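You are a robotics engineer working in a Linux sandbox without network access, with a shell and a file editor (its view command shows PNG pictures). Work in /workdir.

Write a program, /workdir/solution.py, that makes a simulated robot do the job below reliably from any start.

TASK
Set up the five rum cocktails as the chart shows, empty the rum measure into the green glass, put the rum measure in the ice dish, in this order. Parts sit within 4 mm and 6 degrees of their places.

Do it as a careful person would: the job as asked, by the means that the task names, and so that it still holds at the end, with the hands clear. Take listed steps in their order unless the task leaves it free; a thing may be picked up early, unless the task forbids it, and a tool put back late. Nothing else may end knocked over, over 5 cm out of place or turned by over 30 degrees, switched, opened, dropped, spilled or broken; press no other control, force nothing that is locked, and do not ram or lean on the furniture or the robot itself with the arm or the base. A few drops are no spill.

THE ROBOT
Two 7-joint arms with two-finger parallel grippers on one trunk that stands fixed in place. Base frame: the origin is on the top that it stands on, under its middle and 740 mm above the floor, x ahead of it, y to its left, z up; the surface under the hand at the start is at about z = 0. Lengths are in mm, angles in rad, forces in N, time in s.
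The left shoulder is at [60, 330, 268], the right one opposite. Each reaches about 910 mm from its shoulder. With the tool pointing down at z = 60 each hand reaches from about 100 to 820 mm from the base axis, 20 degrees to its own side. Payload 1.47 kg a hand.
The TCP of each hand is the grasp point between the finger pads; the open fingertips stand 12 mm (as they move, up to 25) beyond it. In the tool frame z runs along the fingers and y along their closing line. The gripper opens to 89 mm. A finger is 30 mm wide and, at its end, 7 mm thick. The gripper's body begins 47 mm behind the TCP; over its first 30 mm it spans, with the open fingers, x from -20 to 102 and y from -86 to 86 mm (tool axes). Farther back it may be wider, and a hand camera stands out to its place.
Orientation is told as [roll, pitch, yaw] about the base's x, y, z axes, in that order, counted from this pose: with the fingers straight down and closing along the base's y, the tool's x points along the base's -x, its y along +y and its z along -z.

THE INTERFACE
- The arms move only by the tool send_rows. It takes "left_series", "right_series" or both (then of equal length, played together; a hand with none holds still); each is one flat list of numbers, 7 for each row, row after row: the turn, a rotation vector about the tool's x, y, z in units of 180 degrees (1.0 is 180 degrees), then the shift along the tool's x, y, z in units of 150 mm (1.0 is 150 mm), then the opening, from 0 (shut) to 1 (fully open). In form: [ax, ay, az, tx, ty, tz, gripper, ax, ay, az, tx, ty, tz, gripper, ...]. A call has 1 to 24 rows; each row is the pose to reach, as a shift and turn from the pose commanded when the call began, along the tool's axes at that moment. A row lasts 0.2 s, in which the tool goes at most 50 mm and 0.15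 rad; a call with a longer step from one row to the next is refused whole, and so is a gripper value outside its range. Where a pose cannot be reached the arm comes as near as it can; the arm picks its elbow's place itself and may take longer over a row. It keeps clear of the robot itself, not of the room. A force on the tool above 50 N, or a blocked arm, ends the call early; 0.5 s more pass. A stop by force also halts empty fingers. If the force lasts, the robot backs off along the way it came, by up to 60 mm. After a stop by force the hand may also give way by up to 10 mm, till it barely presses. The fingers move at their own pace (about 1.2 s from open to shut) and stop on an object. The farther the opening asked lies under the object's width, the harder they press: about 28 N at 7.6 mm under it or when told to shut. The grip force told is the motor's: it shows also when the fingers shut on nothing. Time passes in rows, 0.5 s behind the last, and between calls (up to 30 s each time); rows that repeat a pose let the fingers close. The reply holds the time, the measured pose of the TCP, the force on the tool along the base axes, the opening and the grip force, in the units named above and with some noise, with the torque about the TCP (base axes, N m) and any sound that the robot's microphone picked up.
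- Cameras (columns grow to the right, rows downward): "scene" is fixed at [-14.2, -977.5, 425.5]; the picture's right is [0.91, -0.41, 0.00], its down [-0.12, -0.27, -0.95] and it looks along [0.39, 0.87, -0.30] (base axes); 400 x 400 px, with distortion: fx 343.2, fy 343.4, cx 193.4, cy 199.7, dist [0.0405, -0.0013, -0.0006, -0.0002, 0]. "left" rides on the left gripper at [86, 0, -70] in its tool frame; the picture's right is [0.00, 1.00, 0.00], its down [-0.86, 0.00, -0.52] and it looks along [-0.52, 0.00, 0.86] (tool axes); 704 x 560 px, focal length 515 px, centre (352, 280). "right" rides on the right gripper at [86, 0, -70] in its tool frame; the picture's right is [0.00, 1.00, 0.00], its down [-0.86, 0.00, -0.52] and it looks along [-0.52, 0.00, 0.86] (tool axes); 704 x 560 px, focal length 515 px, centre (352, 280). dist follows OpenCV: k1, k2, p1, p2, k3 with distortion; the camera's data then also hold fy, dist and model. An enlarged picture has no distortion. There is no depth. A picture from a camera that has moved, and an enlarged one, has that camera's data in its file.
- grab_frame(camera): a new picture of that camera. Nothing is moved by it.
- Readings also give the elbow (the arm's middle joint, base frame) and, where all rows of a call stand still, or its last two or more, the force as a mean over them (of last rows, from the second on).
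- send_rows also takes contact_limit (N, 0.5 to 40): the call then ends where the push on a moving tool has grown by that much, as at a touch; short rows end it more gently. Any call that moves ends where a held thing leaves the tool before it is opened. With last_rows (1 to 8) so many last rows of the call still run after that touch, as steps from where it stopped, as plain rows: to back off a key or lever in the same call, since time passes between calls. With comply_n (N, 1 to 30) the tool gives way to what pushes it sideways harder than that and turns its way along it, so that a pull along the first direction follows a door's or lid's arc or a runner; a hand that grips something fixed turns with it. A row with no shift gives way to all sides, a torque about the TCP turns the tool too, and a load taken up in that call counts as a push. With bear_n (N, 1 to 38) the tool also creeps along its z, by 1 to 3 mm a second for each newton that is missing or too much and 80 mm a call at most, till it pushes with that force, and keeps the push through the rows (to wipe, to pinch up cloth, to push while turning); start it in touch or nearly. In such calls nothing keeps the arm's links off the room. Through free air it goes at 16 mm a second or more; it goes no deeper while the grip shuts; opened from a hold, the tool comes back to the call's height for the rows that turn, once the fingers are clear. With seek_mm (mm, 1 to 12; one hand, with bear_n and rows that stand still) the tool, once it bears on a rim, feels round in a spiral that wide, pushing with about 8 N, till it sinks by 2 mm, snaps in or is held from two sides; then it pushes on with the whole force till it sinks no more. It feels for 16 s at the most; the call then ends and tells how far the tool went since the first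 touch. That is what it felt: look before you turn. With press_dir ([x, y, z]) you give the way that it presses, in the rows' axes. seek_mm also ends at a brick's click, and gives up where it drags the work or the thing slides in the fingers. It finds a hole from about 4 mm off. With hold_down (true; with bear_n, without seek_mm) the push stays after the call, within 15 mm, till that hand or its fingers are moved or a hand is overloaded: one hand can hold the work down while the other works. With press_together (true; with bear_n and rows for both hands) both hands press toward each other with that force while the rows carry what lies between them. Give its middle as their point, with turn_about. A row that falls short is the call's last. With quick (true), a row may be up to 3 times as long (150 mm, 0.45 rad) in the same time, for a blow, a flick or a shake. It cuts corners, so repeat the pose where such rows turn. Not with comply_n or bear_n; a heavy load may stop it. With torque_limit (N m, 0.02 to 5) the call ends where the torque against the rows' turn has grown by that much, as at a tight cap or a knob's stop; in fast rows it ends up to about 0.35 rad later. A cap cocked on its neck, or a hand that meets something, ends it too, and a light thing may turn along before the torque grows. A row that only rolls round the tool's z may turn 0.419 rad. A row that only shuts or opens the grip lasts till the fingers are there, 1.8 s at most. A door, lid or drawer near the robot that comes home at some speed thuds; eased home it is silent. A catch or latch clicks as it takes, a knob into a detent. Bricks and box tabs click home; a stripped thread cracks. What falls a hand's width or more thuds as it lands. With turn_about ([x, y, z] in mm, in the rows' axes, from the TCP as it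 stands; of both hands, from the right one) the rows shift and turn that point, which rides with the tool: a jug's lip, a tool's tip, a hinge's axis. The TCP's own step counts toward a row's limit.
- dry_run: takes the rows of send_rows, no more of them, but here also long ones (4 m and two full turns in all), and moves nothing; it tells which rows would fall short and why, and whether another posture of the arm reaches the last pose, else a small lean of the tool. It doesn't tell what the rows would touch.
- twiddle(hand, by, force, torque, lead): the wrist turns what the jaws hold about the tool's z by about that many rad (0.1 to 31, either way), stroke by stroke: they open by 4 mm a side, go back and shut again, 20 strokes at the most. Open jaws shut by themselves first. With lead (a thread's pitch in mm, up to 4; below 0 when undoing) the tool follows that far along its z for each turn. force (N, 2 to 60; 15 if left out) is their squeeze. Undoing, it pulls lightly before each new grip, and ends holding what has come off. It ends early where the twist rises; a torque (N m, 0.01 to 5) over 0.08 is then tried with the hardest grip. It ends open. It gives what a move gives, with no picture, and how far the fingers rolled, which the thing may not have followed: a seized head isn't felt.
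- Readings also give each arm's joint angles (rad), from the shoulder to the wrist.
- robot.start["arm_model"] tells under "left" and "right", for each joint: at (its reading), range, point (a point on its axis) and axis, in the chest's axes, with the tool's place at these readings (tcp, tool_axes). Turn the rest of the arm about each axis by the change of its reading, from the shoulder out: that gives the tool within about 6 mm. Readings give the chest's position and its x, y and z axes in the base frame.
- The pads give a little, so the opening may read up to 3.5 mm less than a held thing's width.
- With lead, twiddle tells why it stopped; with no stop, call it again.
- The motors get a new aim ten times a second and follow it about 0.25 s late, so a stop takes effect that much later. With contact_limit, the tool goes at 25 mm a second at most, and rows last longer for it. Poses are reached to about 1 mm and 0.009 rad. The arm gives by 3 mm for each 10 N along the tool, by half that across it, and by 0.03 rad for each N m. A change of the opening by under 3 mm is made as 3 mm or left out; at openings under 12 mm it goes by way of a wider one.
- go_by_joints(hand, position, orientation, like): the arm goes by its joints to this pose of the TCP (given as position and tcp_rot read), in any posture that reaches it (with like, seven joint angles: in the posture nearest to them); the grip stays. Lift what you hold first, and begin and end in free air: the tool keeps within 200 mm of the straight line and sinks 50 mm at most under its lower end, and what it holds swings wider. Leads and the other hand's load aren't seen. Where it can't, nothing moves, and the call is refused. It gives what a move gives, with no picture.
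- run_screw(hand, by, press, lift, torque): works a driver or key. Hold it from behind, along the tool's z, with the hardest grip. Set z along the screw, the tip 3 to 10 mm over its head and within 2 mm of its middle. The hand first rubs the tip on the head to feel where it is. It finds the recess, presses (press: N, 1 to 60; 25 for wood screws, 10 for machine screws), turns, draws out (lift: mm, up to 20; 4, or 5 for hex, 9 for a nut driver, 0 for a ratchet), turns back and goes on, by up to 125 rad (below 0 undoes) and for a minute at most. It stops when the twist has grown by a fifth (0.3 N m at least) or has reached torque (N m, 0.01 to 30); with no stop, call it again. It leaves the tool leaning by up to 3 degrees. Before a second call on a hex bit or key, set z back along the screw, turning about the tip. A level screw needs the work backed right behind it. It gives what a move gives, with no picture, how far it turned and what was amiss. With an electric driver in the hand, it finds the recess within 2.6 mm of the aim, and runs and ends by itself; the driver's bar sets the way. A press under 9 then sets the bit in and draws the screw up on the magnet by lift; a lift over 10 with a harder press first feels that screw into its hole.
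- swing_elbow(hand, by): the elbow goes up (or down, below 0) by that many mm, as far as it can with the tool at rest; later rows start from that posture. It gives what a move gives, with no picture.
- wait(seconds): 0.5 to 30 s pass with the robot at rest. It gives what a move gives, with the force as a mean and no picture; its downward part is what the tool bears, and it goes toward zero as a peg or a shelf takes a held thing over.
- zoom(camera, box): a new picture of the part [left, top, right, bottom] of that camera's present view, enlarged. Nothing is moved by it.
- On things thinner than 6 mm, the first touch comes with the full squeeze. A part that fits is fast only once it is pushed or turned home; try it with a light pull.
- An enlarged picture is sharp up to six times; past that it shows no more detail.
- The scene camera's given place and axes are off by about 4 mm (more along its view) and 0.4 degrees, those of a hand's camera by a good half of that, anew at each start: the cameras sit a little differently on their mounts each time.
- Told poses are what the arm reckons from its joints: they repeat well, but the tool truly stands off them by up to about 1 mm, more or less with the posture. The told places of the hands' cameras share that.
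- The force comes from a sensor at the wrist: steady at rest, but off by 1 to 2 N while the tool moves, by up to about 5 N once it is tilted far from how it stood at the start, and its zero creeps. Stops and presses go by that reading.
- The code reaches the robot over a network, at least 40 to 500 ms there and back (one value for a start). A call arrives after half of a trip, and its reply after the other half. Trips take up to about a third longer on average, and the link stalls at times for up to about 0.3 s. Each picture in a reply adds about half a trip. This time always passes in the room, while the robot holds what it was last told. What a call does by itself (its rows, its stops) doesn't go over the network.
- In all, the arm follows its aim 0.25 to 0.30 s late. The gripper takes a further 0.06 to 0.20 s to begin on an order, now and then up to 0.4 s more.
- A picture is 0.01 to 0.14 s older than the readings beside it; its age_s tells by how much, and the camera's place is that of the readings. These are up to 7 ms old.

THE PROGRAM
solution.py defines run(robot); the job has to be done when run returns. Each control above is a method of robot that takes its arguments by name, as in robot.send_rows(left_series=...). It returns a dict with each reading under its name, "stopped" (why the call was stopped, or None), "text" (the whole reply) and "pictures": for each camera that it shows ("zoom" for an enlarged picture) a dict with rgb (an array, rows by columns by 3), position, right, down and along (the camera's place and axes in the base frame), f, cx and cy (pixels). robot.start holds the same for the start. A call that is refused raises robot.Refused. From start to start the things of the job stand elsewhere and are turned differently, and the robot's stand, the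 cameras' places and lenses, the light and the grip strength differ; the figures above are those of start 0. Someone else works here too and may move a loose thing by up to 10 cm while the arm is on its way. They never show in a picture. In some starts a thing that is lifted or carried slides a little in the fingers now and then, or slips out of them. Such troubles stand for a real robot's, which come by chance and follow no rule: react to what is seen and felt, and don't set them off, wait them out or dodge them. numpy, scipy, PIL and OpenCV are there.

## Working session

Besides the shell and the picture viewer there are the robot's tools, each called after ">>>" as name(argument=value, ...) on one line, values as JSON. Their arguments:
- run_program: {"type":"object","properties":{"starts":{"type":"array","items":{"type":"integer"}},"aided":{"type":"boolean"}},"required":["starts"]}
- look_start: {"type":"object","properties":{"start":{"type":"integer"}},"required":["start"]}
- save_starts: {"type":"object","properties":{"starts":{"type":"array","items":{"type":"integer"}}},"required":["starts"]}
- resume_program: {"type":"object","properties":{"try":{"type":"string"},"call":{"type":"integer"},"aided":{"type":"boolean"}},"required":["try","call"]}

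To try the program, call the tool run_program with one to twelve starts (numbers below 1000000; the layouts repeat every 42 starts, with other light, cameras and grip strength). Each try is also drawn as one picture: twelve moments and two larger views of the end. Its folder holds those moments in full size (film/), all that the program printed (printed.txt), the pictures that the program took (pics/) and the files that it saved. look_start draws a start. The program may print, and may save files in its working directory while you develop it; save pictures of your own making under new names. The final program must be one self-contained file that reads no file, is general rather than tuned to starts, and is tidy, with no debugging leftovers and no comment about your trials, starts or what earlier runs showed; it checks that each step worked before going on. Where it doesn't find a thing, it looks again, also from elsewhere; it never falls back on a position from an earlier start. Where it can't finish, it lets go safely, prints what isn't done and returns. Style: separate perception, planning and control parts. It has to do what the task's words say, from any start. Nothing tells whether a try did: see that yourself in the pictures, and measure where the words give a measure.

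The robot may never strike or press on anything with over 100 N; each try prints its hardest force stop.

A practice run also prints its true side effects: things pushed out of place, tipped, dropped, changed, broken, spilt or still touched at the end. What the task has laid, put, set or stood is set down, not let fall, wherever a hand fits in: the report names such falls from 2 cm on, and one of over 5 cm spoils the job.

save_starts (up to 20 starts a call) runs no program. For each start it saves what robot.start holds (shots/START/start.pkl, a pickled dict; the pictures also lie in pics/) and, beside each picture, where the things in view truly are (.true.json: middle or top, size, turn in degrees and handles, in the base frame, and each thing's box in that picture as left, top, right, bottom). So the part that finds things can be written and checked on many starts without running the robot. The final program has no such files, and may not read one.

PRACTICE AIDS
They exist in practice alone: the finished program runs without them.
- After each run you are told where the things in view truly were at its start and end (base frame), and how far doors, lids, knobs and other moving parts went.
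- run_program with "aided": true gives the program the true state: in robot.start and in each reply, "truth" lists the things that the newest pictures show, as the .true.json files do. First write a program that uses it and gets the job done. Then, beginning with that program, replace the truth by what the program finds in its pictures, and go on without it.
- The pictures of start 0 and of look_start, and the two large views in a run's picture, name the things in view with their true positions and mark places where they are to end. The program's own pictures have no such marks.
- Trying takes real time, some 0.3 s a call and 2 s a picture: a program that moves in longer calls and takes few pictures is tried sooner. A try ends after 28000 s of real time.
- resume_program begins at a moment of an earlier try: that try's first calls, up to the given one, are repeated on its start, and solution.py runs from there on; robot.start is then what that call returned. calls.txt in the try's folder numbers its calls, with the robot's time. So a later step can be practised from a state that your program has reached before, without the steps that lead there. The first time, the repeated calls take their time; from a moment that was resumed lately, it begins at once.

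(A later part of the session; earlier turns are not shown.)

>>> run_program(starts=[420,421,422,423,424,425,426,427,428,429])

```text
start 420: the program ran to its end; ended at 961 s after 519 calls; force stops 0; side effects: none; picture: runs/072_start420/film.png
truly, at the start (base frame, mm): tasting board middle [219.0, -27.0, 11.0], turned 75.0 degrees; green glass middle [454.0, -157.0, 41.0], turned 34.0 degrees; ice block middle [280.0, 376.0, 20.0], turned -34.0 degrees; lime wheel middle [288.0, -374.0, 27.0], turned -101.0 degrees; blue glass middle [505.0, 218.0, 41.0], turned -179.0 degrees; ice block middle [334.0, 351.0, 20.0], turned -27.0 degrees; lime wheel middle [221.0, -361.0, 27.0], turned -101.0 degrees; orange glass middle [448.0, -40.0, 41.0], turned -144.0 degrees; ice block middle [305.0, 431.0, 20.0], turned -20.0 degrees; orange wheel middle [355.0, -388.0, 33.0], turned -101.0 degrees; yellow glass middle [421.0, -493.0, 41.0], turned -10.0 degrees; pineapple wedge middle [255.0, -368.0, 27.0], turned -101.0 degrees; red glass middle [388.0, 103.0, 41.0], turned -96.0 degrees; lemon wheel middle [321.0, -381.0, 30.0], turned -101.0 degrees; rum measure middle [416.0, 219.0, 28.0], turned -91.0 degrees; dish top [320.0, 391.0, 4.0], turned -25.0 degrees
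truly, at the end (base frame, mm): tasting board middle [219.0, -27.0, 11.0], turned 75.0 degrees; green glass middle [160.0, -202.0, 54.0], turned 94.0 degrees; lime wheel middle [153.0, -177.0, 92.0], turned -75.0 degrees; blue glass middle [184.0, -114.0, 54.0], turned -89.0 degrees; lime wheel middle [177.0, -88.0, 92.0], turned -75.0 degrees; orange glass middle [208.0, -24.0, 54.0], turned -29.0 degrees; orange wheel middle [202.0, 2.0, 92.0], turned 105.0 degrees; yellow glass middle [231.0, 64.0, 54.0], turned 95.0 degrees; pineapple wedge middle [223.0, 89.0, 93.0], turned 105.0 degrees; red glass middle [254.0, 153.0, 54.0], turned -81.0 degrees; lemon wheel middle [248.0, 178.0, 92.0], turned 105.0 degrees; rum measure middle [320.0, 391.0, 32.0], turned 59.0 degrees; dish top [320.0, 391.0, 4.0], turned -25.0 degrees
All done.

start 421: the program ran to its end; ended at 820 s after 556 calls; force stops 0; side effects: none; picture: runs/072_start421/film.png
truly, at the start (base frame, mm): tasting board middle [264.0, 14.0, 11.0], turned -91.0 degrees; green glass middle [82.0, -217.0, 41.0], turned -53.0 degrees; ice block middle [385.0, 323.0, 20.0], turned 80.0 degrees; lime wheel middle [348.0, -290.0, 27.0], turned -89.0 degrees; blue glass middle [462.0, 223.0, 41.0], turned 170.0 degrees; ice block middle [386.0, 383.0, 20.0], turned 87.0 degrees; orange glass middle [407.0, -120.0, 41.0], turned -65.0 degrees; ice block middle [325.0, 324.0, 20.0], turned 94.0 degrees; orange wheel middle [416.0, -289.0, 33.0], turned -89.0 degrees; yellow glass middle [491.0, -239.0, 41.0], turned 167.0 degrees; pineapple wedge middle [314.0, -291.0, 27.0], turned -89.0 degrees; red glass middle [452.0, 67.0, 41.0], turned -150.0 degrees; lemon wheel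 middle [382.0, -290.0, 30.0], turned -89.0 degrees; rum measure middle [378.0, 500.0, 28.0], turned -36.0 degrees; dish top [355.0, 354.0, 4.0], turned 89.0 degrees; garnish rack middle [348.0, -290.0, 9.0], turned -89.0 degrees
truly, at the end (base frame, mm): tasting board middle [264.0, 14.0, 11.0], turned -91.0 degrees; green glass middle [279.0, 198.0, 54.0], turned 142.0 degrees; lime wheel middle [291.0, 81.0, 92.0], turned -61.0 degrees; blue glass middle [277.0, 104.0, 54.0], turned 75.0 degrees; lime wheel middle [292.0, 174.0, 92.0], turned -61.0 degrees; orange glass middle [276.0, 14.0, 54.0], turned -29.0 degrees; orange wheel middle [289.0, -10.0, 92.0], turned -61.0 degrees; yellow glass middle [274.0, -79.0, 54.0], turned 48.0 degrees; pineapple wedge middle [287.0, -102.0, 93.0], turned -61.0 degrees; red glass middle [271.0, -171.0, 54.0], turned 61.0 degrees; lemon wheel middle [284.0, -194.0, 92.0], turned -61.0 degrees; rum measure middle [356.0, 354.0, 32.0], turned -66.0 degrees; dish top [355.0, 354.0, 4.0], turned 89.0 degrees
All done.

start 422: the program ran to its end; ended at 1457 s after 940 calls; force stops 0; side effects: none; picture: runs/072_start422/film.png
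truly, at the start (base frame, mm): tasting board middle [294.0, -44.0, 11.0], turned -91.0 degrees; green glass middle [438.0, -200.0, 41.0], turned -20.0 degrees; ice block middle [170.0, 395.0, 20.0], turned -84.0 degrees; lime wheel middle [252.0, -398.0, 27.0], turned -97.0 degrees; blue glass middle [449.0, 260.0, 41.0], turned -63.0 degrees; ice block middle [185.0, 337.0, 20.0], turned -77.0 degrees; lime wheel middle [184.0, -390.0, 27.0], turned -97.0 degrees; orange glass middle [454.0, -65.0, 41.0], turned -7.0 degrees; ice block middle [228.0, 410.0, 20.0], turned -70.0 degrees; orange wheel middle [319.0, -407.0, 33.0], turned -97.0 degrees; yellow glass middle [398.0, -359.0, 41.0], turned -86.0 degrees; pineapple wedge middle [218.0, -394.0, 27.0], turned -97.0 degrees; red glass middle [442.0, 125.0, 41.0], turned 178.0 degrees; lemon wheel middle [285.0, -402.0, 30.0], turned -97.0 degrees; rum measure middle [387.0, 363.0, 28.0], turned -97.0 degrees; dish top [206.0, 373.0, 4.0], turned -75.0 degrees
truly, at the end (base frame, mm): tasting board middle [294.0, -44.0, 11.0], turned -91.0 degrees; green glass middle [309.0, 140.0, 54.0], turned 115.0 degrees; ice block middle [307.0, -44.0, 43.0], turned -130.0 degrees; lime wheel middle [322.0, 117.0, 92.0], turned -61.0 degrees; blue glass middle [307.0, 48.0, 54.0], turned 53.0 degrees; ice block middle [306.0, 49.0, 43.0], turned -157.0 degrees; lime wheel middle [320.0, 25.0, 92.0], turned 119.0 degrees; orange glass middle [306.0, -43.0, 54.0], turned 113.0 degrees; ice block middle [309.0, 141.0, 43.0], turned -90.0 degrees; orange wheel middle [319.0, -66.0, 92.0], turned 119.0 degrees; yellow glass middle [304.0, -137.0, 54.0], turned -10.0 degrees; red glass middle [302.0, -228.0, 54.0],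 turned 28.0 degrees; lemon wheel middle [316.0, -252.0, 92.0], turned -61.0 degrees; rum measure middle [387.0, 363.0, 28.0], turned -97.0 degrees; dish top [206.0, 373.0, 4.0], turned -75.0 degrees
Trouble: the pineapple is not where it was let go.
Trouble: the pineapple is not where it was.
Trouble: the fingers do not get hold of the pineapple.
Trouble: the fingers do not get hold of the pineapple.
Trouble: the fingers do not get hold of the pineapple.
Trouble: the pineapple is not where it was.
Trouble: the fingers do not get hold of the pineapple.
Trouble: the fingers do not get hold of the pineapple.
Trouble: the pineapple is not where it was.
Trouble: the pineapple is not where it was.
Trouble: the fingers do not get hold of the pineapple.
Trouble: the fingers do not get hold of the pineapple.
Not done: put the pineapple on the yellow glass; pour the rum and put the measure into the dish

start 423: the program ran to its end; ended at 1133 s after 668 calls; force stops 0; side effects: none; picture: runs/072_start423/film.png
truly, at the start (base frame, mm): tasting board middle [216.0, 35.0, 11.0], turned -75.0 degrees; green glass middle [401.0, -151.0, 41.0], turned -71.0 degrees; ice block middle [325.0, 400.0, 20.0], turned 26.0 degrees; lime wheel middle [289.0, -316.0, 27.0], turned -85.0 degrees; blue glass middle [462.0, 299.0, 41.0], turned -180.0 degrees; ice block middle [374.0, 434.0, 20.0], turned 33.0 degrees; lime wheel middle [221.0, -321.0, 27.0], turned -85.0 degrees; orange glass middle [468.0, 10.0, 41.0], turned 158.0 degrees; ice block middle [291.0, 449.0, 20.0], turned 40.0 degrees; orange wheel middle [357.0, -310.0, 33.0], turned -85.0 degrees; yellow glass middle [484.0, -246.0, 41.0], turned -119.0 degrees; pineapple wedge middle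 [255.0, -319.0, 27.0], turned -85.0 degrees; red glass middle [417.0, 168.0, 41.0], turned -77.0 degrees; lemon wheel middle [323.0, -313.0, 30.0], turned -85.0 degrees; rum measure middle [501.0, 411.0, 28.0], turned 79.0 degrees; dish top [332.0, 441.0, 4.0], turned 35.0 degrees
truly, at the end (base frame, mm): tasting board middle [216.0, 35.0, 11.0], turned -75.0 degrees; green glass middle [180.0, 217.0, 54.0], turned -116.0 degrees; lime wheel middle [199.0, 197.0, 92.0], turned 134.0 degrees; blue glass middle [204.0, 127.0, 54.0], turned -115.0 degrees; ice block middle [203.0, 128.0, 43.0], turned -49.0 degrees; lime wheel middle [224.0, 108.0, 92.0], turned -45.0 degrees; orange glass middle [227.0, 39.0, 54.0], turned 173.0 degrees; ice block middle [226.0, 39.0, 43.0], turned -28.0 degrees; orange wheel middle [246.0, 20.0, 92.0], turned 135.0 degrees; yellow glass middle [250.0, -50.0, 54.0], turned 136.0 degrees; pineapple wedge middle [270.0, -69.0, 93.0], turned -46.0 degrees; red glass middle [273.0, -141.0, 54.0], turned -102.0 degrees; lemon wheel middle [293.0, -160.0, 92.0], turned -45.0 degrees; rum measure middle [333.0, 441.0, 32.0], turned 29.0 degrees; dish top [332.0, 441.0, 4.0], turned 35.0 degrees
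Trouble: the blue glass is not where it was.
Trouble: stopped in row 5 (left hand): the held thing left the tool; the commanded pose is now the measured one.
Trouble: the blue glass is not where it was.
Trouble: stopped in row 5 (right hand): the held thing left the tool; the commanded pose is now the measured one.
All done.

start 424: the program ran to its end; ended at 929 s after 523 calls; force stops 0; side effects: none; picture: runs/072_start424/film.png
truly, at the start (base frame, mm): tasting board middle [286.0, -82.0, 11.0], turned -92.0 degrees; green glass middle [512.0, -148.0, 41.0], turned 100.0 degrees; ice block middle [402.0, 241.0, 20.0], turned -17.0 degrees; lime wheel middle [310.0, -424.0, 27.0], turned -89.0 degrees; blue glass middle [248.0, 301.0, 41.0], turned 179.0 degrees; ice block middle [461.0, 233.0, 20.0], turned -10.0 degrees; lime wheel middle [242.0, -425.0, 27.0], turned -89.0 degrees; orange glass middle [417.0, -128.0, 41.0], turned -141.0 degrees; ice block middle [410.0, 300.0, 20.0], turned -3.0 degrees; orange wheel middle [378.0, -423.0, 33.0], turned -89.0 degrees; yellow glass middle [425.0, -216.0, 41.0], turned -175.0 degrees; pineapple wedge middle [276.0, -425.0, 27.0], turned -89.0 degrees; red glass middle [430.0, 87.0, 41.0], turned 64.0 degrees; lemon wheel middle [344.0, -424.0, 30.0], turned -89.0 degrees; rum measure middle [430.0, 418.0, 28.0], turned 163.0 degrees; dish top [435.0, 267.0, 4.0], turned -8.0 degrees
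truly, at the end (base frame, mm): tasting board middle [286.0, -82.0, 11.0], turned -92.0 degrees; green glass middle [303.0, 102.0, 54.0], turned -125.0 degrees; lime wheel middle [315.0, 78.0, 92.0], turned 119.0 degrees; blue glass middle [300.0, 10.0, 54.0], turned 115.0 degrees; ice block middle [300.0, -83.0, 43.0], turned -132.0 degrees; lime wheel middle [313.0, -13.0, 92.0], turned 119.0 degrees; orange glass middle [299.0, -83.0, 54.0], turned -141.0 degrees; ice block middle [301.0, 10.0, 43.0], turned -156.0 degrees; orange wheel middle [311.0, -106.0, 92.0], turned 118.0 degrees; yellow glass middle [296.0, -175.0, 54.0], turned -175.0 degrees; pineapple wedge middle [309.0, -198.0, 93.0], turned -61.0 degrees; red glass middle [293.0, -266.0, 54.0], turned 34.0 degrees; lemon wheel middle [306.0, -290.0, 92.0], turned -61.0 degrees; rum measure middle [436.0, 266.0, 32.0], turned 132.0 degrees
Trouble: the blue glass is not where it was.
All done.

start 425: the program ran to its end; ended at 762 s after 496 calls; force stops 0; side effects: none; picture: runs/072_start425/film.png
truly, at the start (base frame, mm): tasting board middle [248.0, -316.0, 11.0], turned -72.0 degrees; green glass middle [438.0, -452.0, 41.0], turned -24.0 degrees; ice block middle [187.0, 152.0, 20.0], turned -157.0 degrees; lime wheel middle [329.0, -636.0, 27.0], turned -98.0 degrees; blue glass middle [390.0, -1.0, 41.0], turned -130.0 degrees; ice block middle [136.0, 120.0, 20.0], turned -150.0 degrees; lime wheel middle [262.0, -627.0, 27.0], turned -98.0 degrees; orange glass middle [441.0, -331.0, 41.0], turned 4.0 degrees; ice block middle [219.0, 101.0, 20.0], turned -143.0 degrees; orange wheel middle [396.0, -646.0, 33.0], turned -98.0 degrees; yellow glass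 middle [427.0, -736.0, 41.0], turned -91.0 degrees; pineapple wedge middle [295.0, -632.0, 27.0], turned -98.0 degrees; red glass middle [450.0, -169.0, 41.0], turned 83.0 degrees; lemon wheel middle [363.0, -641.0, 30.0], turned -98.0 degrees; rum measure middle [395.0, 172.0, 28.0], turned -70.0 degrees; dish top [178.0, 111.0, 4.0], turned -148.0 degrees
truly, at the end (base frame, mm): tasting board middle [248.0, -316.0, 11.0], turned -72.0 degrees; green glass middle [203.0, -138.0, 54.0], turned 96.0 degrees; ice block middle [258.0, -312.0, 43.0], turned -23.0 degrees; lime wheel middle [224.0, -156.0, 92.0], turned -43.0 degrees; blue glass middle [232.0, -226.0, 54.0], turned -160.0 degrees; lime wheel middle [251.0, -244.0, 92.0], turned -43.0 degrees; orange glass middle [259.0, -312.0, 54.0], turned 58.0 degrees; ice block middle [233.0, -227.0, 43.0], turned -136.0 degrees; orange wheel middle [279.0, -330.0, 92.0], turned -43.0 degrees; yellow glass middle [288.0, -401.0, 54.0], turned -45.0 degrees; red glass middle [316.0, -488.0, 54.0], turned -127.0 degrees; lemon wheel middle [336.0, -506.0, 92.0], turned -42.0 degrees; rum measure middle [179.0, 110.0, 32.0], turned 120.0 degrees; garnish rack middle [329.0, -636.0, 9.0], turned -98.0 degrees
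All done.

start 426: the program ran to its end; ended at 841 s after 513 calls; force stops 0; side effects: none; picture: runs/072_start426/film.png
truly, at the start (base frame, mm): tasting board middle [255.0, 321.0, 11.0], turned -95.0 degrees; green glass middle [395.0, 164.0, 41.0], turned 12.0 degrees; ice block middle [138.0, 725.0, 20.0], turned -140.0 degrees; lime wheel middle [249.0, -38.0, 27.0], turned -83.0 degrees; blue glass middle [404.0, 541.0, 41.0], turned 132.0 degrees; ice block middle [99.0, 679.0, 20.0], turned -133.0 degrees; lime wheel middle [182.0, -47.0, 27.0], turned -83.0 degrees; orange glass middle [386.0, 298.0, 41.0], turned -13.0 degrees; ice block middle [183.0, 686.0, 20.0], turned -126.0 degrees; orange wheel middle [317.0, -30.0, 33.0], turned -83.0 degrees; yellow glass middle [417.0, 11.0, 41.0], turned -2.0 degrees; pineapple wedge middle [216.0, -43.0, 27.0], turned -83.0 degrees; red glass middle [440.0, 416.0, 41.0], turned -132.0 degrees; lemon wheel middle [283.0, -34.0, 30.0], turned -83.0 degrees; rum measure middle [491.0, 558.0, 28.0], turned 71.0 degrees; dish top [141.0, 683.0, 4.0], turned -131.0 degrees
truly, at the end (base frame, mm): tasting board middle [255.0, 321.0, 11.0], turned -95.0 degrees; green glass middle [281.0, 504.0, 54.0], turned 87.0 degrees; lime wheel middle [293.0, 480.0, 92.0], turned 116.0 degrees; blue glass middle [274.0, 412.0, 54.0], turned 118.0 degrees; lime wheel middle [285.0, 388.0, 92.0], turned -65.0 degrees; orange glass middle [269.0, 319.0, 54.0], turned 17.0 degrees; orange wheel middle [280.0, 295.0, 92.0], turned -65.0 degrees; yellow glass middle [259.0, 229.0, 54.0], turned 27.0 degrees; pineapple wedge middle [271.0, 205.0, 93.0], turned -65.0 degrees; red glass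 middle [253.0, 137.0, 54.0], turned 138.0 degrees; lemon wheel middle [264.0, 113.0, 92.0], turned -65.0 degrees; rum measure middle [142.0, 683.0, 32.0], turned 87.0 degrees; dish top [141.0, 683.0, 4.0], turned -131.0 degrees; ice dish middle [141.0, 683.0, 7.0], turned -131.0 degrees
Trouble: the green glass is not where it was.
Trouble: the ice is not where it was.
All done.

start 427: the program ran to its end; ended at 1101 s after 554 calls; force stops 0; side effects: none; picture: runs/072_start427/film.png
truly, at the start (base frame, mm): tasting board middle [301.0, -80.0, 11.0], turned -90.0 degrees; green glass middle [426.0, -289.0, 41.0], turned -66.0 degrees; ice block middle [339.0, 257.0, 20.0], turned 78.0 degrees; lime wheel middle [222.0, -440.0, 27.0], turned -65.0 degrees; blue glass middle [495.0, 101.0, 41.0], turned 95.0 degrees; ice block middle [343.0, 317.0, 20.0], turned 85.0 degrees; lime wheel middle [160.0, -468.0, 27.0], turned -65.0 degrees; orange glass middle [455.0, -137.0, 41.0], turned -106.0 degrees; ice block middle [280.0, 260.0, 20.0], turned 92.0 degrees; orange wheel middle [284.0, -411.0, 33.0], turned -65.0 degrees; yellow glass middle [142.0, -199.0, 41.0], turned 121.0 degrees; pineapple wedge middle [191.0, -454.0, 27.0], turned -65.0 degrees; red glass middle [481.0, -22.0, 41.0], turned -139.0 degrees; lemon wheel middle [253.0, -426.0, 30.0], turned -65.0 degrees; rum measure middle [517.0, 224.0, 28.0], turned 97.0 degrees; dish top [311.0, 288.0, 4.0], turned 87.0 degrees
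truly, at the end (base frame, mm): tasting board middle [301.0, -80.0, 11.0], turned -90.0 degrees; green glass middle [313.0, 105.0, 54.0], turned -3.0 degrees; ice block middle [314.0, 14.0, 43.0], turned 24.0 degrees; lime wheel middle [326.0, 82.0, 92.0], turned 120.0 degrees; blue glass middle [313.0, 13.0, 54.0], turned -21.0 degrees; ice block middle [313.0, -79.0, 43.0], turned 51.0 degrees; lime wheel middle [327.0, -10.0, 92.0], turned 120.0 degrees; orange glass middle [313.0, -80.0, 54.0], turned -120.0 degrees; orange wheel middle [327.0, -103.0, 92.0], turned 120.0 degrees; yellow glass middle [312.0, -171.0, 54.0], turned 31.0 degrees; pineapple wedge middle [326.0, -195.0, 93.0], turned -60.0 degrees; red glass middle [313.0, -264.0, 54.0], turned -150.0 degrees; lemon wheel middle [327.0, -287.0, 92.0], turned -60.0 degrees; rum measure middle [313.0, 290.0, 32.0], turned -116.0 degrees; dish top [311.0, 288.0, 4.0], turned 87.0 degrees; garnish rack middle [222.0, -440.0, 9.0], turned -65.0 degrees
Trouble: stopped in row 5 (right hand): the held thing left the tool; the commanded pose is now the measured one.
All done.

start 428: the program ran to its end; ended at 973 s after 568 calls; force stops 0; side effects: none; picture: runs/072_start428/film.png
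truly, at the start (base frame, mm): tasting board middle [203.0, 57.0, 11.0], turned -97.0 degrees; green glass middle [370.0, -120.0, 41.0], turned -101.0 degrees; ice block middle [192.0, 402.0, 20.0], turned 8.0 degrees; lime wheel middle [294.0, -316.0, 27.0], turned -88.0 degrees; blue glass middle [358.0, 487.0, 41.0], turned 22.0 degrees; ice block middle [249.0, 420.0, 20.0], turned 15.0 degrees; lime wheel middle [227.0, -318.0, 27.0], turned -88.0 degrees; orange glass middle [344.0, -13.0, 41.0], turned 53.0 degrees; orange wheel middle [362.0, -315.0, 33.0], turned -88.0 degrees; yellow glass middle [66.0, -197.0, 41.0], turned -176.0 degrees; pineapple wedge middle [260.0, -317.0, 27.0], turned -88.0 degrees; red glass middle [384.0, 109.0, 41.0], turned -6.0 degrees; lemon wheel middle [328.0, -316.0, 30.0], turned -88.0 degrees; rum measure middle [437.0, 393.0, 28.0], turned -160.0 degrees; dish top [212.0, 439.0, 4.0], turned 17.0 degrees; leaflet middle [602.0, -203.0, 133.0], turned -87.0 degrees
truly, at the end (base frame, mm): tasting board middle [203.0, 57.0, 11.0], turned -97.0 degrees; green glass middle [238.0, 237.0, 54.0], turned -41.0 degrees; ice block middle [216.0, 55.0, 43.0], turned -46.0 degrees; lime wheel middle [249.0, 212.0, 92.0], turned -67.0 degrees; blue glass middle [226.0, 147.0, 54.0], turned -54.0 degrees; lime wheel middle [238.0, 122.0, 92.0], turned -67.0 degrees; orange glass middle [215.0, 56.0, 54.0], turned 37.0 degrees; ice block middle [227.0, 145.0, 43.0], turned -72.0 degrees; orange wheel middle [226.0, 31.0, 92.0], turned -67.0 degrees; yellow glass middle [204.0, -36.0, 54.0], turned 133.0 degrees; pineapple wedge middle [215.0, -61.0, 93.0], turned -67.0 degrees; red glass middle [193.0, -127.0, 54.0], turned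 -51.0 degrees; lemon wheel middle [203.0, -152.0, 92.0], turned -67.0 degrees; rum measure middle [213.0, 440.0, 32.0], turned -162.0 degrees; dish top [212.0, 439.0, 4.0], turned 17.0 degrees; ice dish middle [212.0, 439.0, 7.0], turned 17.0 degrees
Trouble: stopped in row 5 (right hand): the held thing left the tool; the commanded pose is now the measured one.
All done.

start 429: the program ran to its end; ended at 1213 s after 701 calls; force stops 0; side effects: none; picture: runs/072_start429/film.png
truly, at the start (base frame, mm): tasting board middle [261.0, 171.0, 11.0], turned -80.0 degrees; green glass middle [437.0, -28.0, 41.0], turned 177.0 degrees; lime wheel middle [279.0, -249.0, 27.0], turned -74.0 degrees; blue glass middle [404.0, 122.0, 41.0], turned 89.0 degrees; lime wheel middle [213.0, -267.0, 27.0], turned -74.0 degrees; orange glass middle [490.0, 120.0, 41.0], turned 91.0 degrees; ice block middle [177.0, 597.0, 20.0], turned -21.0 degrees; orange wheel middle [344.0, -231.0, 33.0], turned -74.0 degrees; yellow glass middle [466.0, -181.0, 41.0], turned -40.0 degrees; pineapple wedge middle [246.0, -258.0, 27.0], turned -74.0 degrees; red glass middle [448.0, 228.0, 41.0], turned 79.0 degrees; lemon wheel middle [311.0, -240.0, 30.0], turned -74.0 degrees; rum measure middle [421.0, 388.0, 28.0], turned -2.0 degrees; recipe chart middle [655.0, 357.0, 133.0], turned -90.0 degrees; leaflet middle [659.0, -135.0, 133.0], turned -88.0 degrees
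truly, at the end (base frame, mm): tasting board middle [261.0, 171.0, 11.0], turned -80.0 degrees; green glass middle [240.0, 355.0, 54.0], turned -2.0 degrees; lime wheel middle [257.0, 334.0, 92.0], turned 130.0 degrees; blue glass middle [257.0, 265.0, 54.0], turned 115.0 degrees; lime wheel middle [274.0, 244.0, 92.0], turned -50.0 degrees; orange glass middle [273.0, 174.0, 54.0], turned -153.0 degrees; orange wheel middle [290.0, 153.0, 92.0], turned -50.0 degrees; yellow glass middle [290.0, 82.0, 54.0], turned -40.0 degrees; pineapple wedge middle [308.0, 62.0, 93.0], turned -50.0 degrees; red glass middle [307.0, -8.0, 54.0], turned 34.0 degrees; lemon wheel middle [324.0, -29.0, 92.0], turned -49.0 degrees; rum measure middle [192.0, 557.0, 32.0], turned 28.0 degrees; dish top [191.0, 556.0, 4.0], turned -26.0 degrees; ice dish middle [191.0, 556.0, 7.0], turned -26.0 degrees
Trouble: stopped in row 5 (right hand): the held thing left the tool; the commanded pose is now the measured one.
Trouble: the fingers do not get hold of the orange glass.
Trouble: the fingers do not get hold of the orange glass.
Trouble: the fingers do not get hold of the orange glass.
Trouble: the fingers do not get hold of the orange glass.
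Trouble: the fingers do not get hold of the orange glass.
All done.
```

```bash
cd /workdir; ls runs/072_start422/pics | grep png | sed -n 55,100p | tr '\n' ' '; cat /tmp/m.py; grep -n "" runs/072_start422/calls.txt | sed -n 395,470p | cut -c1-100 | awk '{printf "%s; ", $0}' | cut -c1-3500
```

```text
270_left.png 272_left.png 277_left.png 282_left.png 287_left.png 289_left.png 302_left.png 308_left.png 311_left.png 320_left.png 322_left.png 328_left.png 332_left.png 338_left.png 340_left.png 350_left.png 352_left.png 359_left.png 372_right.png 374_right.png 385_right.png 387_right.png 394_right.png 403_right.png 405_right.png 416_right.png 418_right.png 426_right.png 434_right.png 436_right.png 449_right.png 451_right.png 546_right.png 550_right.png 554_right.png 558_right.png 562_right.png 565_right.png 568_right.png 575_left.png 579_left.png 582_left.png 586_left.png 591_right.png 595_right.png 598_right.png import cv2,numpy as np,glob,sys
run,k,cols=sys.argv[1],float(sys.argv[2]),int(sys.argv[3])
fs=[glob.glob(f'/workdir/runs/{run}/pics/{int(n):03d}_*.png')[0] for n in sys.argv[4:]]
ims=[cv2.putText(cv2.imread(f),f.split('/')[-1][:-4],(10,30),0,1,(255,0,0),2) for f in fs]
ims+=[ims[0]*0]*(-len(ims)%cols)
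cv2.imwrite('/tmp/o.png',cv2.resize(np.vstack([np.hstack(ims[i:i+cols]) for i in range(0,len(ims),cols)]),None,fx=k,fy=k,interpolation=cv2.INTER_AREA))
395:395 630.0 s send_rows; 396:396 631.2 s send_rows; 397:397 632.5 s send_rows; 398:398 634.4 s send_rows; 399:399 636.3 s send_rows; 400:400 636.6 s dry_run; 401:401 640.7 s send_rows; 402:402 644.8 s send_rows; 403:403 644.9 s grab_frame; 404:404 647.3 s send_rows; 405:405 647.5 s grab_frame; 406:406 648.9 s send_rows; 407:407 650.3 s send_rows; 408:408 652.4 s send_rows; 409:409 653.7 s send_rows; 410:410 655.0 s send_rows; 411:411 656.5 s send_rows; 412:412 657.9 s send_rows; 413:413 659.4 s send_rows; 414:414 660.9 s send_rows; 415:415 663.0 s send_rows; 416:416 664.3 s send_rows; 417:417 665.6 s send_rows; 418:418 667.1 s send_rows; 419:419 668.6 s send_rows; 420:420 670.9 s send_rows; 421:421 672.4 s send_rows; 422:422 673.7 s send_rows; 423:423 675.2 s send_rows; 424:424 677.6 s send_rows; 425:425 679.1 s send_rows; 426:426 680.4 s send_rows; 427:427 681.9 s send_rows; 428:428 684.3 s send_rows; 429:429 685.7 s send_rows; 430:430 687.0 s send_rows; 431:431 688.5 s send_rows; 432:432 690.9 s send_rows; 433:433 692.3 s send_rows; 434:434 693.6 s send_rows; 435:435 695.1 s send_rows; 436:436 697.5 s send_rows; 437:437 699.0 s send_rows; 438:438 700.3 s send_rows; 439:439 701.8 s send_rows; 440:440 703.3 s send_rows; 441:441 705.9 s send_rows; 442:442 707.4 s send_rows; 443:443 708.7 s send_rows; 444:444 710.2 s send_rows; 445:445 712.7 s send_rows; 446:446 714.2 s send_rows; 447:447 715.5 s send_rows; 448:448 717.0 s send_rows; 449:449 718.5 s send_rows; 450:450 721.2 s send_rows; 451:451 722.6 s send_rows; 452:452 723.9 s send_rows; 453:453 725.4 s send_rows; 454:454 728.1 s send_rows; 455:455 729.4 s send_rows; 456:456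 730.9 s send_rows; 457:457 732.2 s send_rows; 458:458 733.6 s send_rows; 459:459 736.5 s send_rows; 460:460 738.0 s send_rows; 461:461 739.5 s send_rows; 462:462 740.8 s send_rows; 463:463 742.2 s send_rows; 464:464 745.1 s send_rows; 465:465 746.6 s send_rows; 466:466 748.3 s send_rows; 467:467 749.6 s send_rows; 468:468 751.1 s send_rows; 469:469 752.6 s send_rows; 470:470 755.5 s send_rows; 
```

View /workdir/runs/072_start422/film.png

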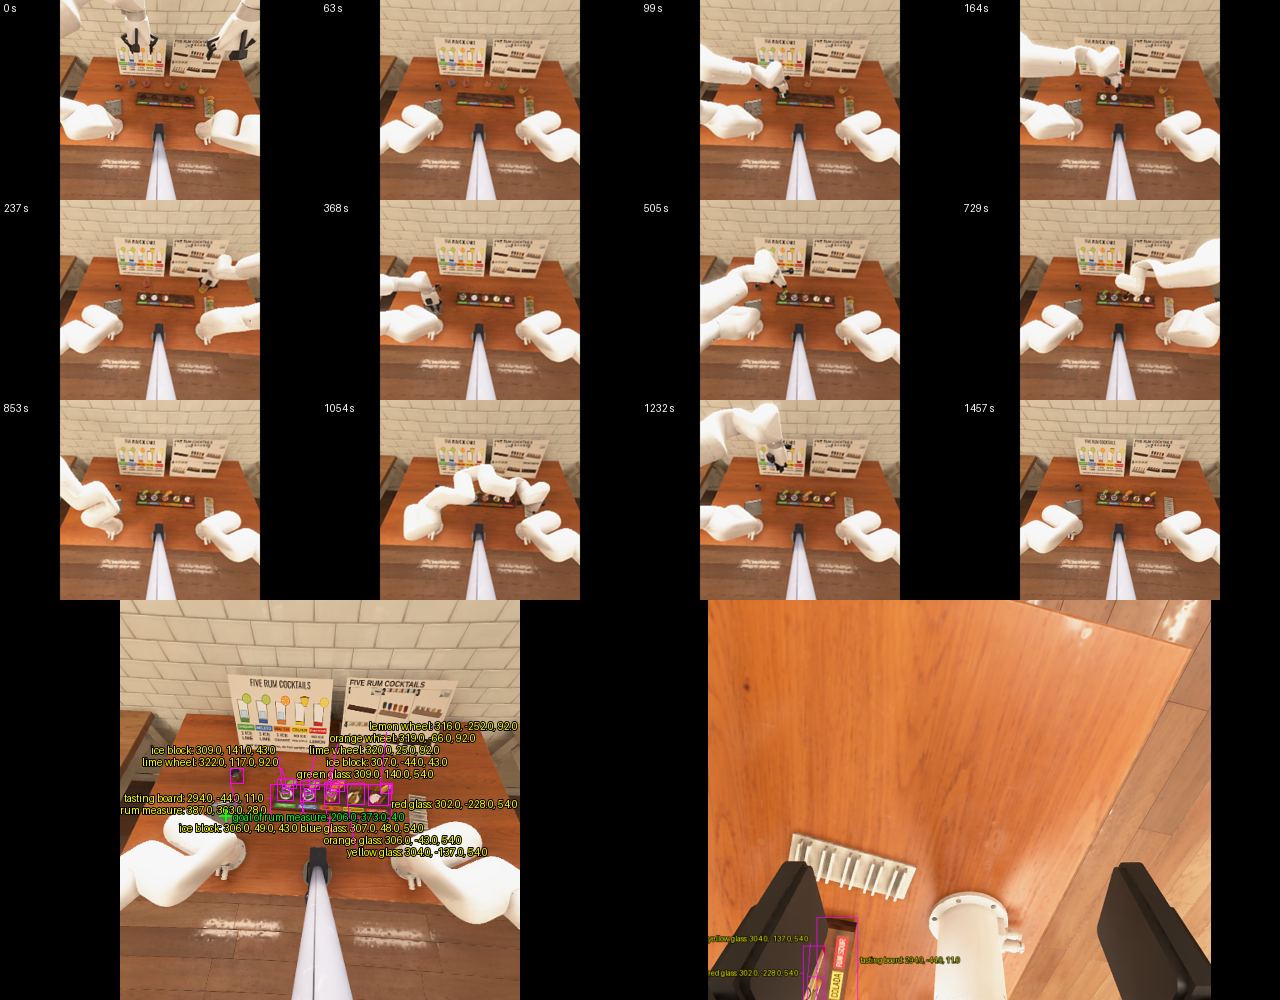

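```bash
cd /workdir; python3 /tmp/m.py 072_start422 0.62 3 434 436 449 451 546 550; grep grab runs/072_start422/calls.txt | sed -n 78,92p | tr '\n' ';'
```

```text
373 594.0 s grab_frame;381 609.0 s grab_frame;389 621.1 s grab_frame;391 623.1 s grab_frame;403 644.9 s grab_frame;405 647.5 s grab_frame;496 801.3 s grab_frame;500 807.9 s grab_frame;503 810.6 s grab_frame;507 816.3 s grab_frame;511 823.2 s grab_frame;514 826.9 s grab_frame;517 831.1 s grab_frame;524 843.2 s grab_frame;528 847.6 s grab_frame;
```

View /tmp/o.png

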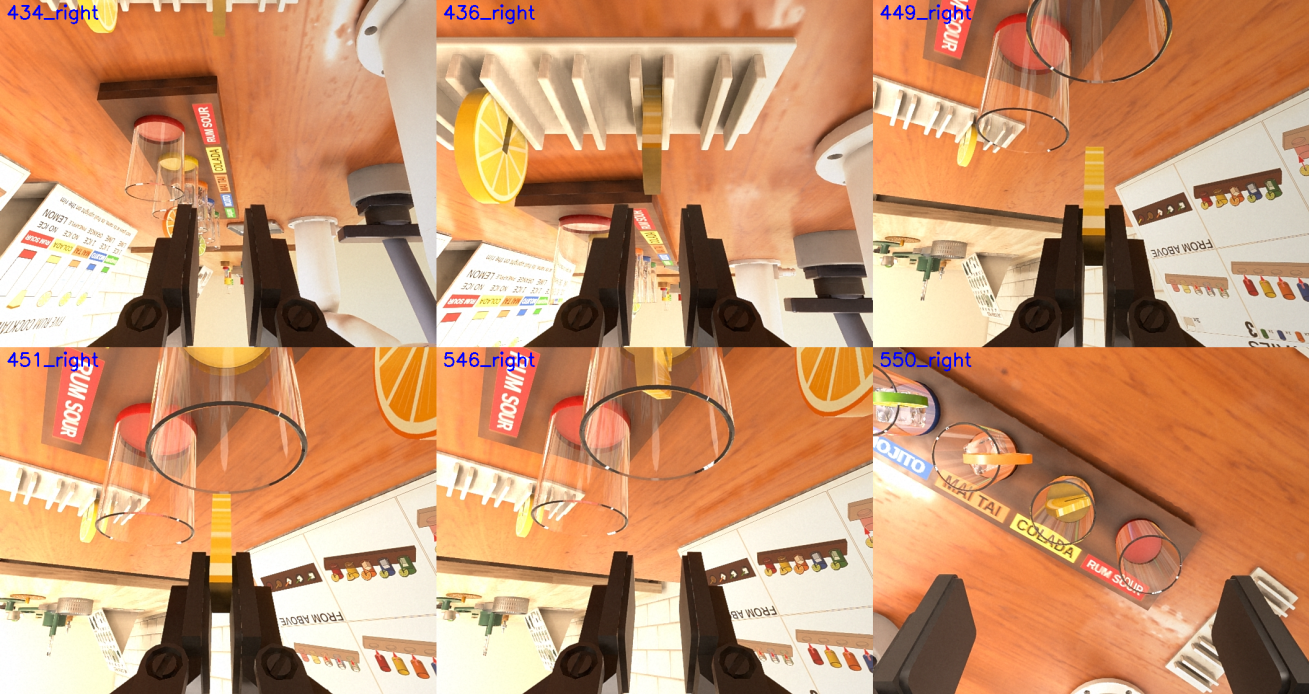

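```bash
cd /workdir; cat > /tmp/diag.py <<'EOF'
import numpy as np
def run(robot):
    s=robot.start
    for k in('position','tcp_rot','width','finger_force','contact_force'): print(k,s['right_'+k])
    r=robot.grab_frame(camera='right');t=r['truth'];t=t['things'] if isinstance(t,dict) else t
    for x in t:
        if 'pine' in x['name'] or 'yellow' in x['name']: print({k:v for k,v in x.items() if k not in('box',)})
    robot.zoom(camera='right',box=[252,100,452,400])
EOF
cp /tmp/diag.py solution.py; ls runs/072_start422/pics/451* ; cat runs/072_start422/pics/451_right.json; cat runs/072_start422/pics/546_right.json; head -c 600 runs/072_start422/calls.txt; ls runs/072_start422
```

```text
runs/072_start422/pics/451_right.json
runs/072_start422/pics/451_right.png
{"position": [254.7, -49.4, 159.7], "right": [0.8775, 0.4794, -0.0017], "down": [0.1783, -0.3231, 0.9294], "along": [0.445, -0.8159, -0.369], "f": 515.3, "cx": 352.0, "cy": 280.0, "age_s": 0.106}{"position": [255.3, -47.0, 168.1], "right": [0.8771, 0.4803, 0.0017], "down": [0.1769, -0.3263, 0.9286], "along": [0.4466, -0.8142, -0.3712], "f": 515.3, "cx": 352.0, "cy": 280.0, "age_s": 0.128}1 4.5 s go_by_joints
2 4.8 s dry_run
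3 8.8 s send_rows
4 9.0 s grab_frame
5 9.4 s dry_run
6 11.7 s send_rows
7 11.9 s grab_frame
8 12.3 s dry_run
9 14.6 s send_rows
10 14.7 s grab_frame
11 17.8 s go_by_joints
12 18.1 s dry_run
13 22.1 s send_rows
14 24.0 s swing_elbow
15 24.1 s grab_frame
16 28.9 s go_by_joints
17 30.8 s go_by_joints
18 31.1 s dry_run
19 34.1 s send_rows
20 34.3 s grab_frame
21 34.7 s dry_run
22 37.0 s send_rows
23 38.7 s swing_elbow
24 38.8 s grab_frame
25 39.2 s dry_run
26 41.5 s send_rows
27 41.7 s grab_frame
28 42.1 s dry_run
29 44.4 s send_rows
30 44.5 s grab_frame
31 62.calls.txt
film
film.png
pics
printed.txt
solution.py
```

>>> resume_program(try="072_start422", call=408, aided=true)

```text
start 422: the program ran to its end; ended at 653 s after 2 calls; force stops 0; side effects: fl fruit is still touched; picture: runs/073_start422/film.png
truly, at the start (base frame, mm): tasting board middle [294.0, -44.0, 11.0], turned -91.0 degrees; green glass middle [438.0, -200.0, 41.0], turned -20.0 degrees; ice block middle [170.0, 395.0, 20.0], turned -84.0 degrees; lime wheel middle [252.0, -398.0, 27.0], turned -97.0 degrees; blue glass middle [449.0, 260.0, 41.0], turned -63.0 degrees; ice block middle [185.0, 337.0, 20.0], turned -77.0 degrees; lime wheel middle [184.0, -390.0, 27.0], turned -97.0 degrees; orange glass middle [454.0, -65.0, 41.0], turned -7.0 degrees; ice block middle [228.0, 410.0, 20.0], turned -70.0 degrees; orange wheel middle [319.0, -407.0, 33.0], turned -97.0 degrees; yellow glass middle [398.0, -359.0, 41.0], turned -86.0 degrees; pineapple wedge middle [218.0, -394.0, 27.0], turned -97.0 degrees; red glass middle [442.0, 125.0, 41.0], turned 178.0 degrees; lemon wheel middle [285.0, -402.0, 30.0], turned -97.0 degrees; rum measure middle [387.0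, 363.0, 28.0], turned -97.0 degrees; dish top [206.0, 373.0, 4.0], turned -75.0 degrees
truly, at the end (base frame, mm): tasting board middle [294.0, -44.0, 11.0], turned -91.0 degrees; green glass middle [309.0, 140.0, 54.0], turned 115.0 degrees; lime wheel middle [322.0, 117.0, 92.0], turned -61.0 degrees; blue glass middle [307.0, 48.0, 54.0], turned 53.0 degrees; ice block middle [306.0, 49.0, 43.0], turned -157.0 degrees; lime wheel middle [320.0, 25.0, 92.0], turned 119.0 degrees; orange glass middle [306.0, -43.0, 54.0], turned 113.0 degrees; ice block middle [309.0, 141.0, 43.0], turned -90.0 degrees; orange wheel middle [319.0, -66.0, 92.0], turned 119.0 degrees; yellow glass middle [304.0, -137.0, 54.0], turned -10.0 degrees; pineapple wedge middle [316.0, -158.0, 117.0], turned 119.0 degrees; red glass middle [302.0, -228.0, 54.0], turned 28.0 degrees; lemon wheel middle [285.0, -402.0, 30.0], turned -97.0 degrees; rum measure middle [387.0, 363.0, 28.0], turned -97.0 degrees; dish top [206.0, 373.0, 4.0], turned -75.0 degrees; garnish rack middle [252.0, -398.0, 9.0], turned -97.0 degrees
position [309.5, -146.2, 146.9]
tcp_rot [-0.002, -0.649, -1.07]
width 6.7
finger_force 1.4
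contact_force [-0.3, -0.3, -0.1]
{'name': 'yellow glass', 'centre': [304.0, -137.0, 54.0], 'size': [58.0, 58.0, 82.0], 'yaw': -10.0, 'tilt': 0, 'foot_top_z': [13.0, 95.0]}
{'name': 'pineapple wedge', 'centre': [316.0, -158.0, 117.0], 'size': [50.0, 7.0, 44.0], 'yaw': 119.0, 'tilt': 0, 'foot_top_z': [95.0, 139.0]}
```

```bash
cd /workdir; sed -n 476,497p runs/072_start422/calls.txt | tr '\n' ';'; cat > /tmp/miss.py <<'EOF'
import glob,re,collections
st=collections.defaultdict(list)
for f in sorted(glob.glob('/workdir/runs/0[3-7]*_start*/log.txt')):
    if int(f.split('/')[-2][:3])<33: continue
    cur=None
    for l in open(f):
        if '] == ' in l:
            cur=dict(step=l.split('== ')[1].strip(),miss=0,f=f.split('/')[-2]) if 'garnish' in l else None
        elif cur is not None:
            if '] plan ' in l: cur['tilt']=float(l.split()[3]); cur['miss']=0
            elif ' missed ' in l: cur['miss']+=1
            elif ' insert ' in l and 'tilt' in cur:
                st[(cur['tilt'],'pine' if 'yellow' in cur['step'] else 'wheel')].append((cur['miss'],cur['f']))
for k in sorted(st): print(k,len(st[k]),sorted(collections.Counter(m for m,_ in st[k]).items()),[f for m,f in st[k] if m>5])
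EOF
python3 /tmp/miss.py
```

```text
476 766.0 s send_rows;477 767.8 s send_rows;478 769.5 s send_rows;479 770.8 s send_rows;480 772.3 s send_rows;481 775.2 s send_rows;482 777.1 s send_rows;483 778.8 s send_rows;484 780.1 s send_rows;485 781.6 s send_rows;486 784.5 s send_rows;487 786.7 s send_rows;488 788.6 s send_rows;489 789.9 s send_rows;490 791.4 s send_rows;491 792.9 s send_rows;492 795.7 s send_rows;493 798.1 s send_rows;494 799.4 s send_rows;495 801.1 s send_rows;496 801.3 s grab_frame;497 802.7 s send_rows;(-0.65, 'pine') 3 [(0, 2), (2, 1)] []
(-0.65, 'wheel') 15 [(0, 15)] []
(-0.45, 'pine') 6 [(0, 4), (2, 2)] []
(-0.45, 'wheel') 20 [(0, 17), (1, 3)] []
(-0.25, 'pine') 16 [(0, 10), (1, 4), (4, 1), (11, 1)] ['041_start46']
(-0.25, 'wheel') 45 [(0, 45)] []
(0.0, 'pine') 59 [(0, 47), (1, 9), (2, 2), (9, 1)] ['041_start31']
(0.0, 'wheel') 239 [(0, 234), (1, 5)] []
(0.25, 'pine') 1 [(0, 1)] []
(0.25, 'wheel') 42 [(0, 41), (1, 1)] []
(0.65, 'wheel') 4 [(0, 4)] []
```

>>> resume_program(try="072_start422", call=493, aided=true)

```text
start 422: the program ran to its end; ended at 799 s after 2 calls; force stops 0; side effects: fl fruit is still touched; picture: runs/074_start422/film.png
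truly, at the start (base frame, mm): tasting board middle [294.0, -44.0, 11.0], turned -91.0 degrees; green glass middle [438.0, -200.0, 41.0], turned -20.0 degrees; ice block middle [170.0, 395.0, 20.0], turned -84.0 degrees; lime wheel middle [252.0, -398.0, 27.0], turned -97.0 degrees; blue glass middle [449.0, 260.0, 41.0], turned -63.0 degrees; ice block middle [185.0, 337.0, 20.0], turned -77.0 degrees; lime wheel middle [184.0, -390.0, 27.0], turned -97.0 degrees; orange glass middle [454.0, -65.0, 41.0], turned -7.0 degrees; ice block middle [228.0, 410.0, 20.0], turned -70.0 degrees; orange wheel middle [319.0, -407.0, 33.0], turned -97.0 degrees; yellow glass middle [398.0, -359.0, 41.0], turned -86.0 degrees; pineapple wedge middle [218.0, -394.0, 27.0], turned -97.0 degrees; red glass middle [442.0, 125.0, 41.0], turned 178.0 degrees; lemon wheel middle [285.0, -402.0, 30.0], turned -97.0 degrees; rum measure middle [387.0, 363.0, 28.0], turned -97.0 degrees; dish top [206.0, 373.0, 4.0], turned -75.0 degrees
truly, at the end (base frame, mm): tasting board middle [294.0, -44.0, 11.0], turned -91.0 degrees; green glass middle [309.0, 140.0, 54.0], turned 115.0 degrees; lime wheel middle [322.0, 117.0, 92.0], turned -61.0 degrees; blue glass middle [307.0, 48.0, 54.0], turned 53.0 degrees; ice block middle [306.0, 49.0, 43.0], turned -157.0 degrees; lime wheel middle [320.0, 25.0, 92.0], turned 119.0 degrees; orange glass middle [306.0, -43.0, 54.0], turned 113.0 degrees; ice block middle [309.0, 141.0, 43.0], turned -90.0 degrees; orange wheel middle [319.0, -66.0, 92.0], turned 119.0 degrees; yellow glass middle [304.0, -137.0, 54.0], turned -10.0 degrees; pineapple wedge middle [313.0, -153.0, 116.0], turned 119.0 degrees; red glass middle [302.0, -228.0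, 54.0], turned 28.0 degrees; lemon wheel middle [285.0, -402.0, 30.0], turned -97.0 degrees; rum measure middle [387.0, 363.0, 28.0], turned -97.0 degrees; dish top [206.0, 373.0, 4.0], turned -75.0 degrees; garnish rack middle [252.0, -398.0, 9.0], turned -97.0 degrees
position [308.6, -144.1, 134.8]
tcp_rot [-0.004, -0.649, -1.07]
width 6.7
finger_force 1.3
contact_force [-0.4, -0.4, 0.0]
{'name': 'yellow glass', 'centre': [304.0, -137.0, 54.0], 'size': [58.0, 58.0, 82.0], 'yaw': -10.0, 'tilt': 0, 'foot_top_z': [13.0, 95.0]}
{'name': 'pineapple wedge', 'centre': [313.0, -153.0, 116.0], 'size': [50.0, 7.0, 44.0], 'yaw': 119.0, 'tilt': 16, 'foot_top_z': [88.0, 144.0]}
```

```bash
cd /workdir && cp final_v3.py solution.py && ls && wc -l src/*.py solution.py && cat /tmp/ed.py
```

```text
final_v1.py
final_v2.py
final_v3.py
layouts.pkl
pics
runs
shots
solution.py
src
src_bak1
src_bak10
src_bak11
src_bak12
src_bak13
src_bak2
src_bak3
src_bak4
src_bak5
src_bak6
src_bak7
src_bak8
src_bak9
start0
tmp
tools
   279 src/1_facts.py
   184 src/2a_core.py
   582 src/2b_find.py
   448 src/3_planning.py
   330 src/4_control.py
   423 src/5_job.py
   143 src/9_dev.py
  2219 solution.py
  4608 total
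def sub(path,old,new,count=1):
    p='/workdir/src/'+path+'.py';s=open(p).read()
    assert s.count(old)>=1,(path,old[:60])
    assert count!=1 or s.count(old)==1,(path,'several',old[:60])
    open(p,'w').write(s.replace(old,new))
def between(path,a,b,new):
    p='/workdir/src/'+path+'.py';s=open(p).read()
    i=s.index(a);j=s.index(b,i) if b else len(s)
    open(p,'w').write(s[:i]+new+s[j:])
```

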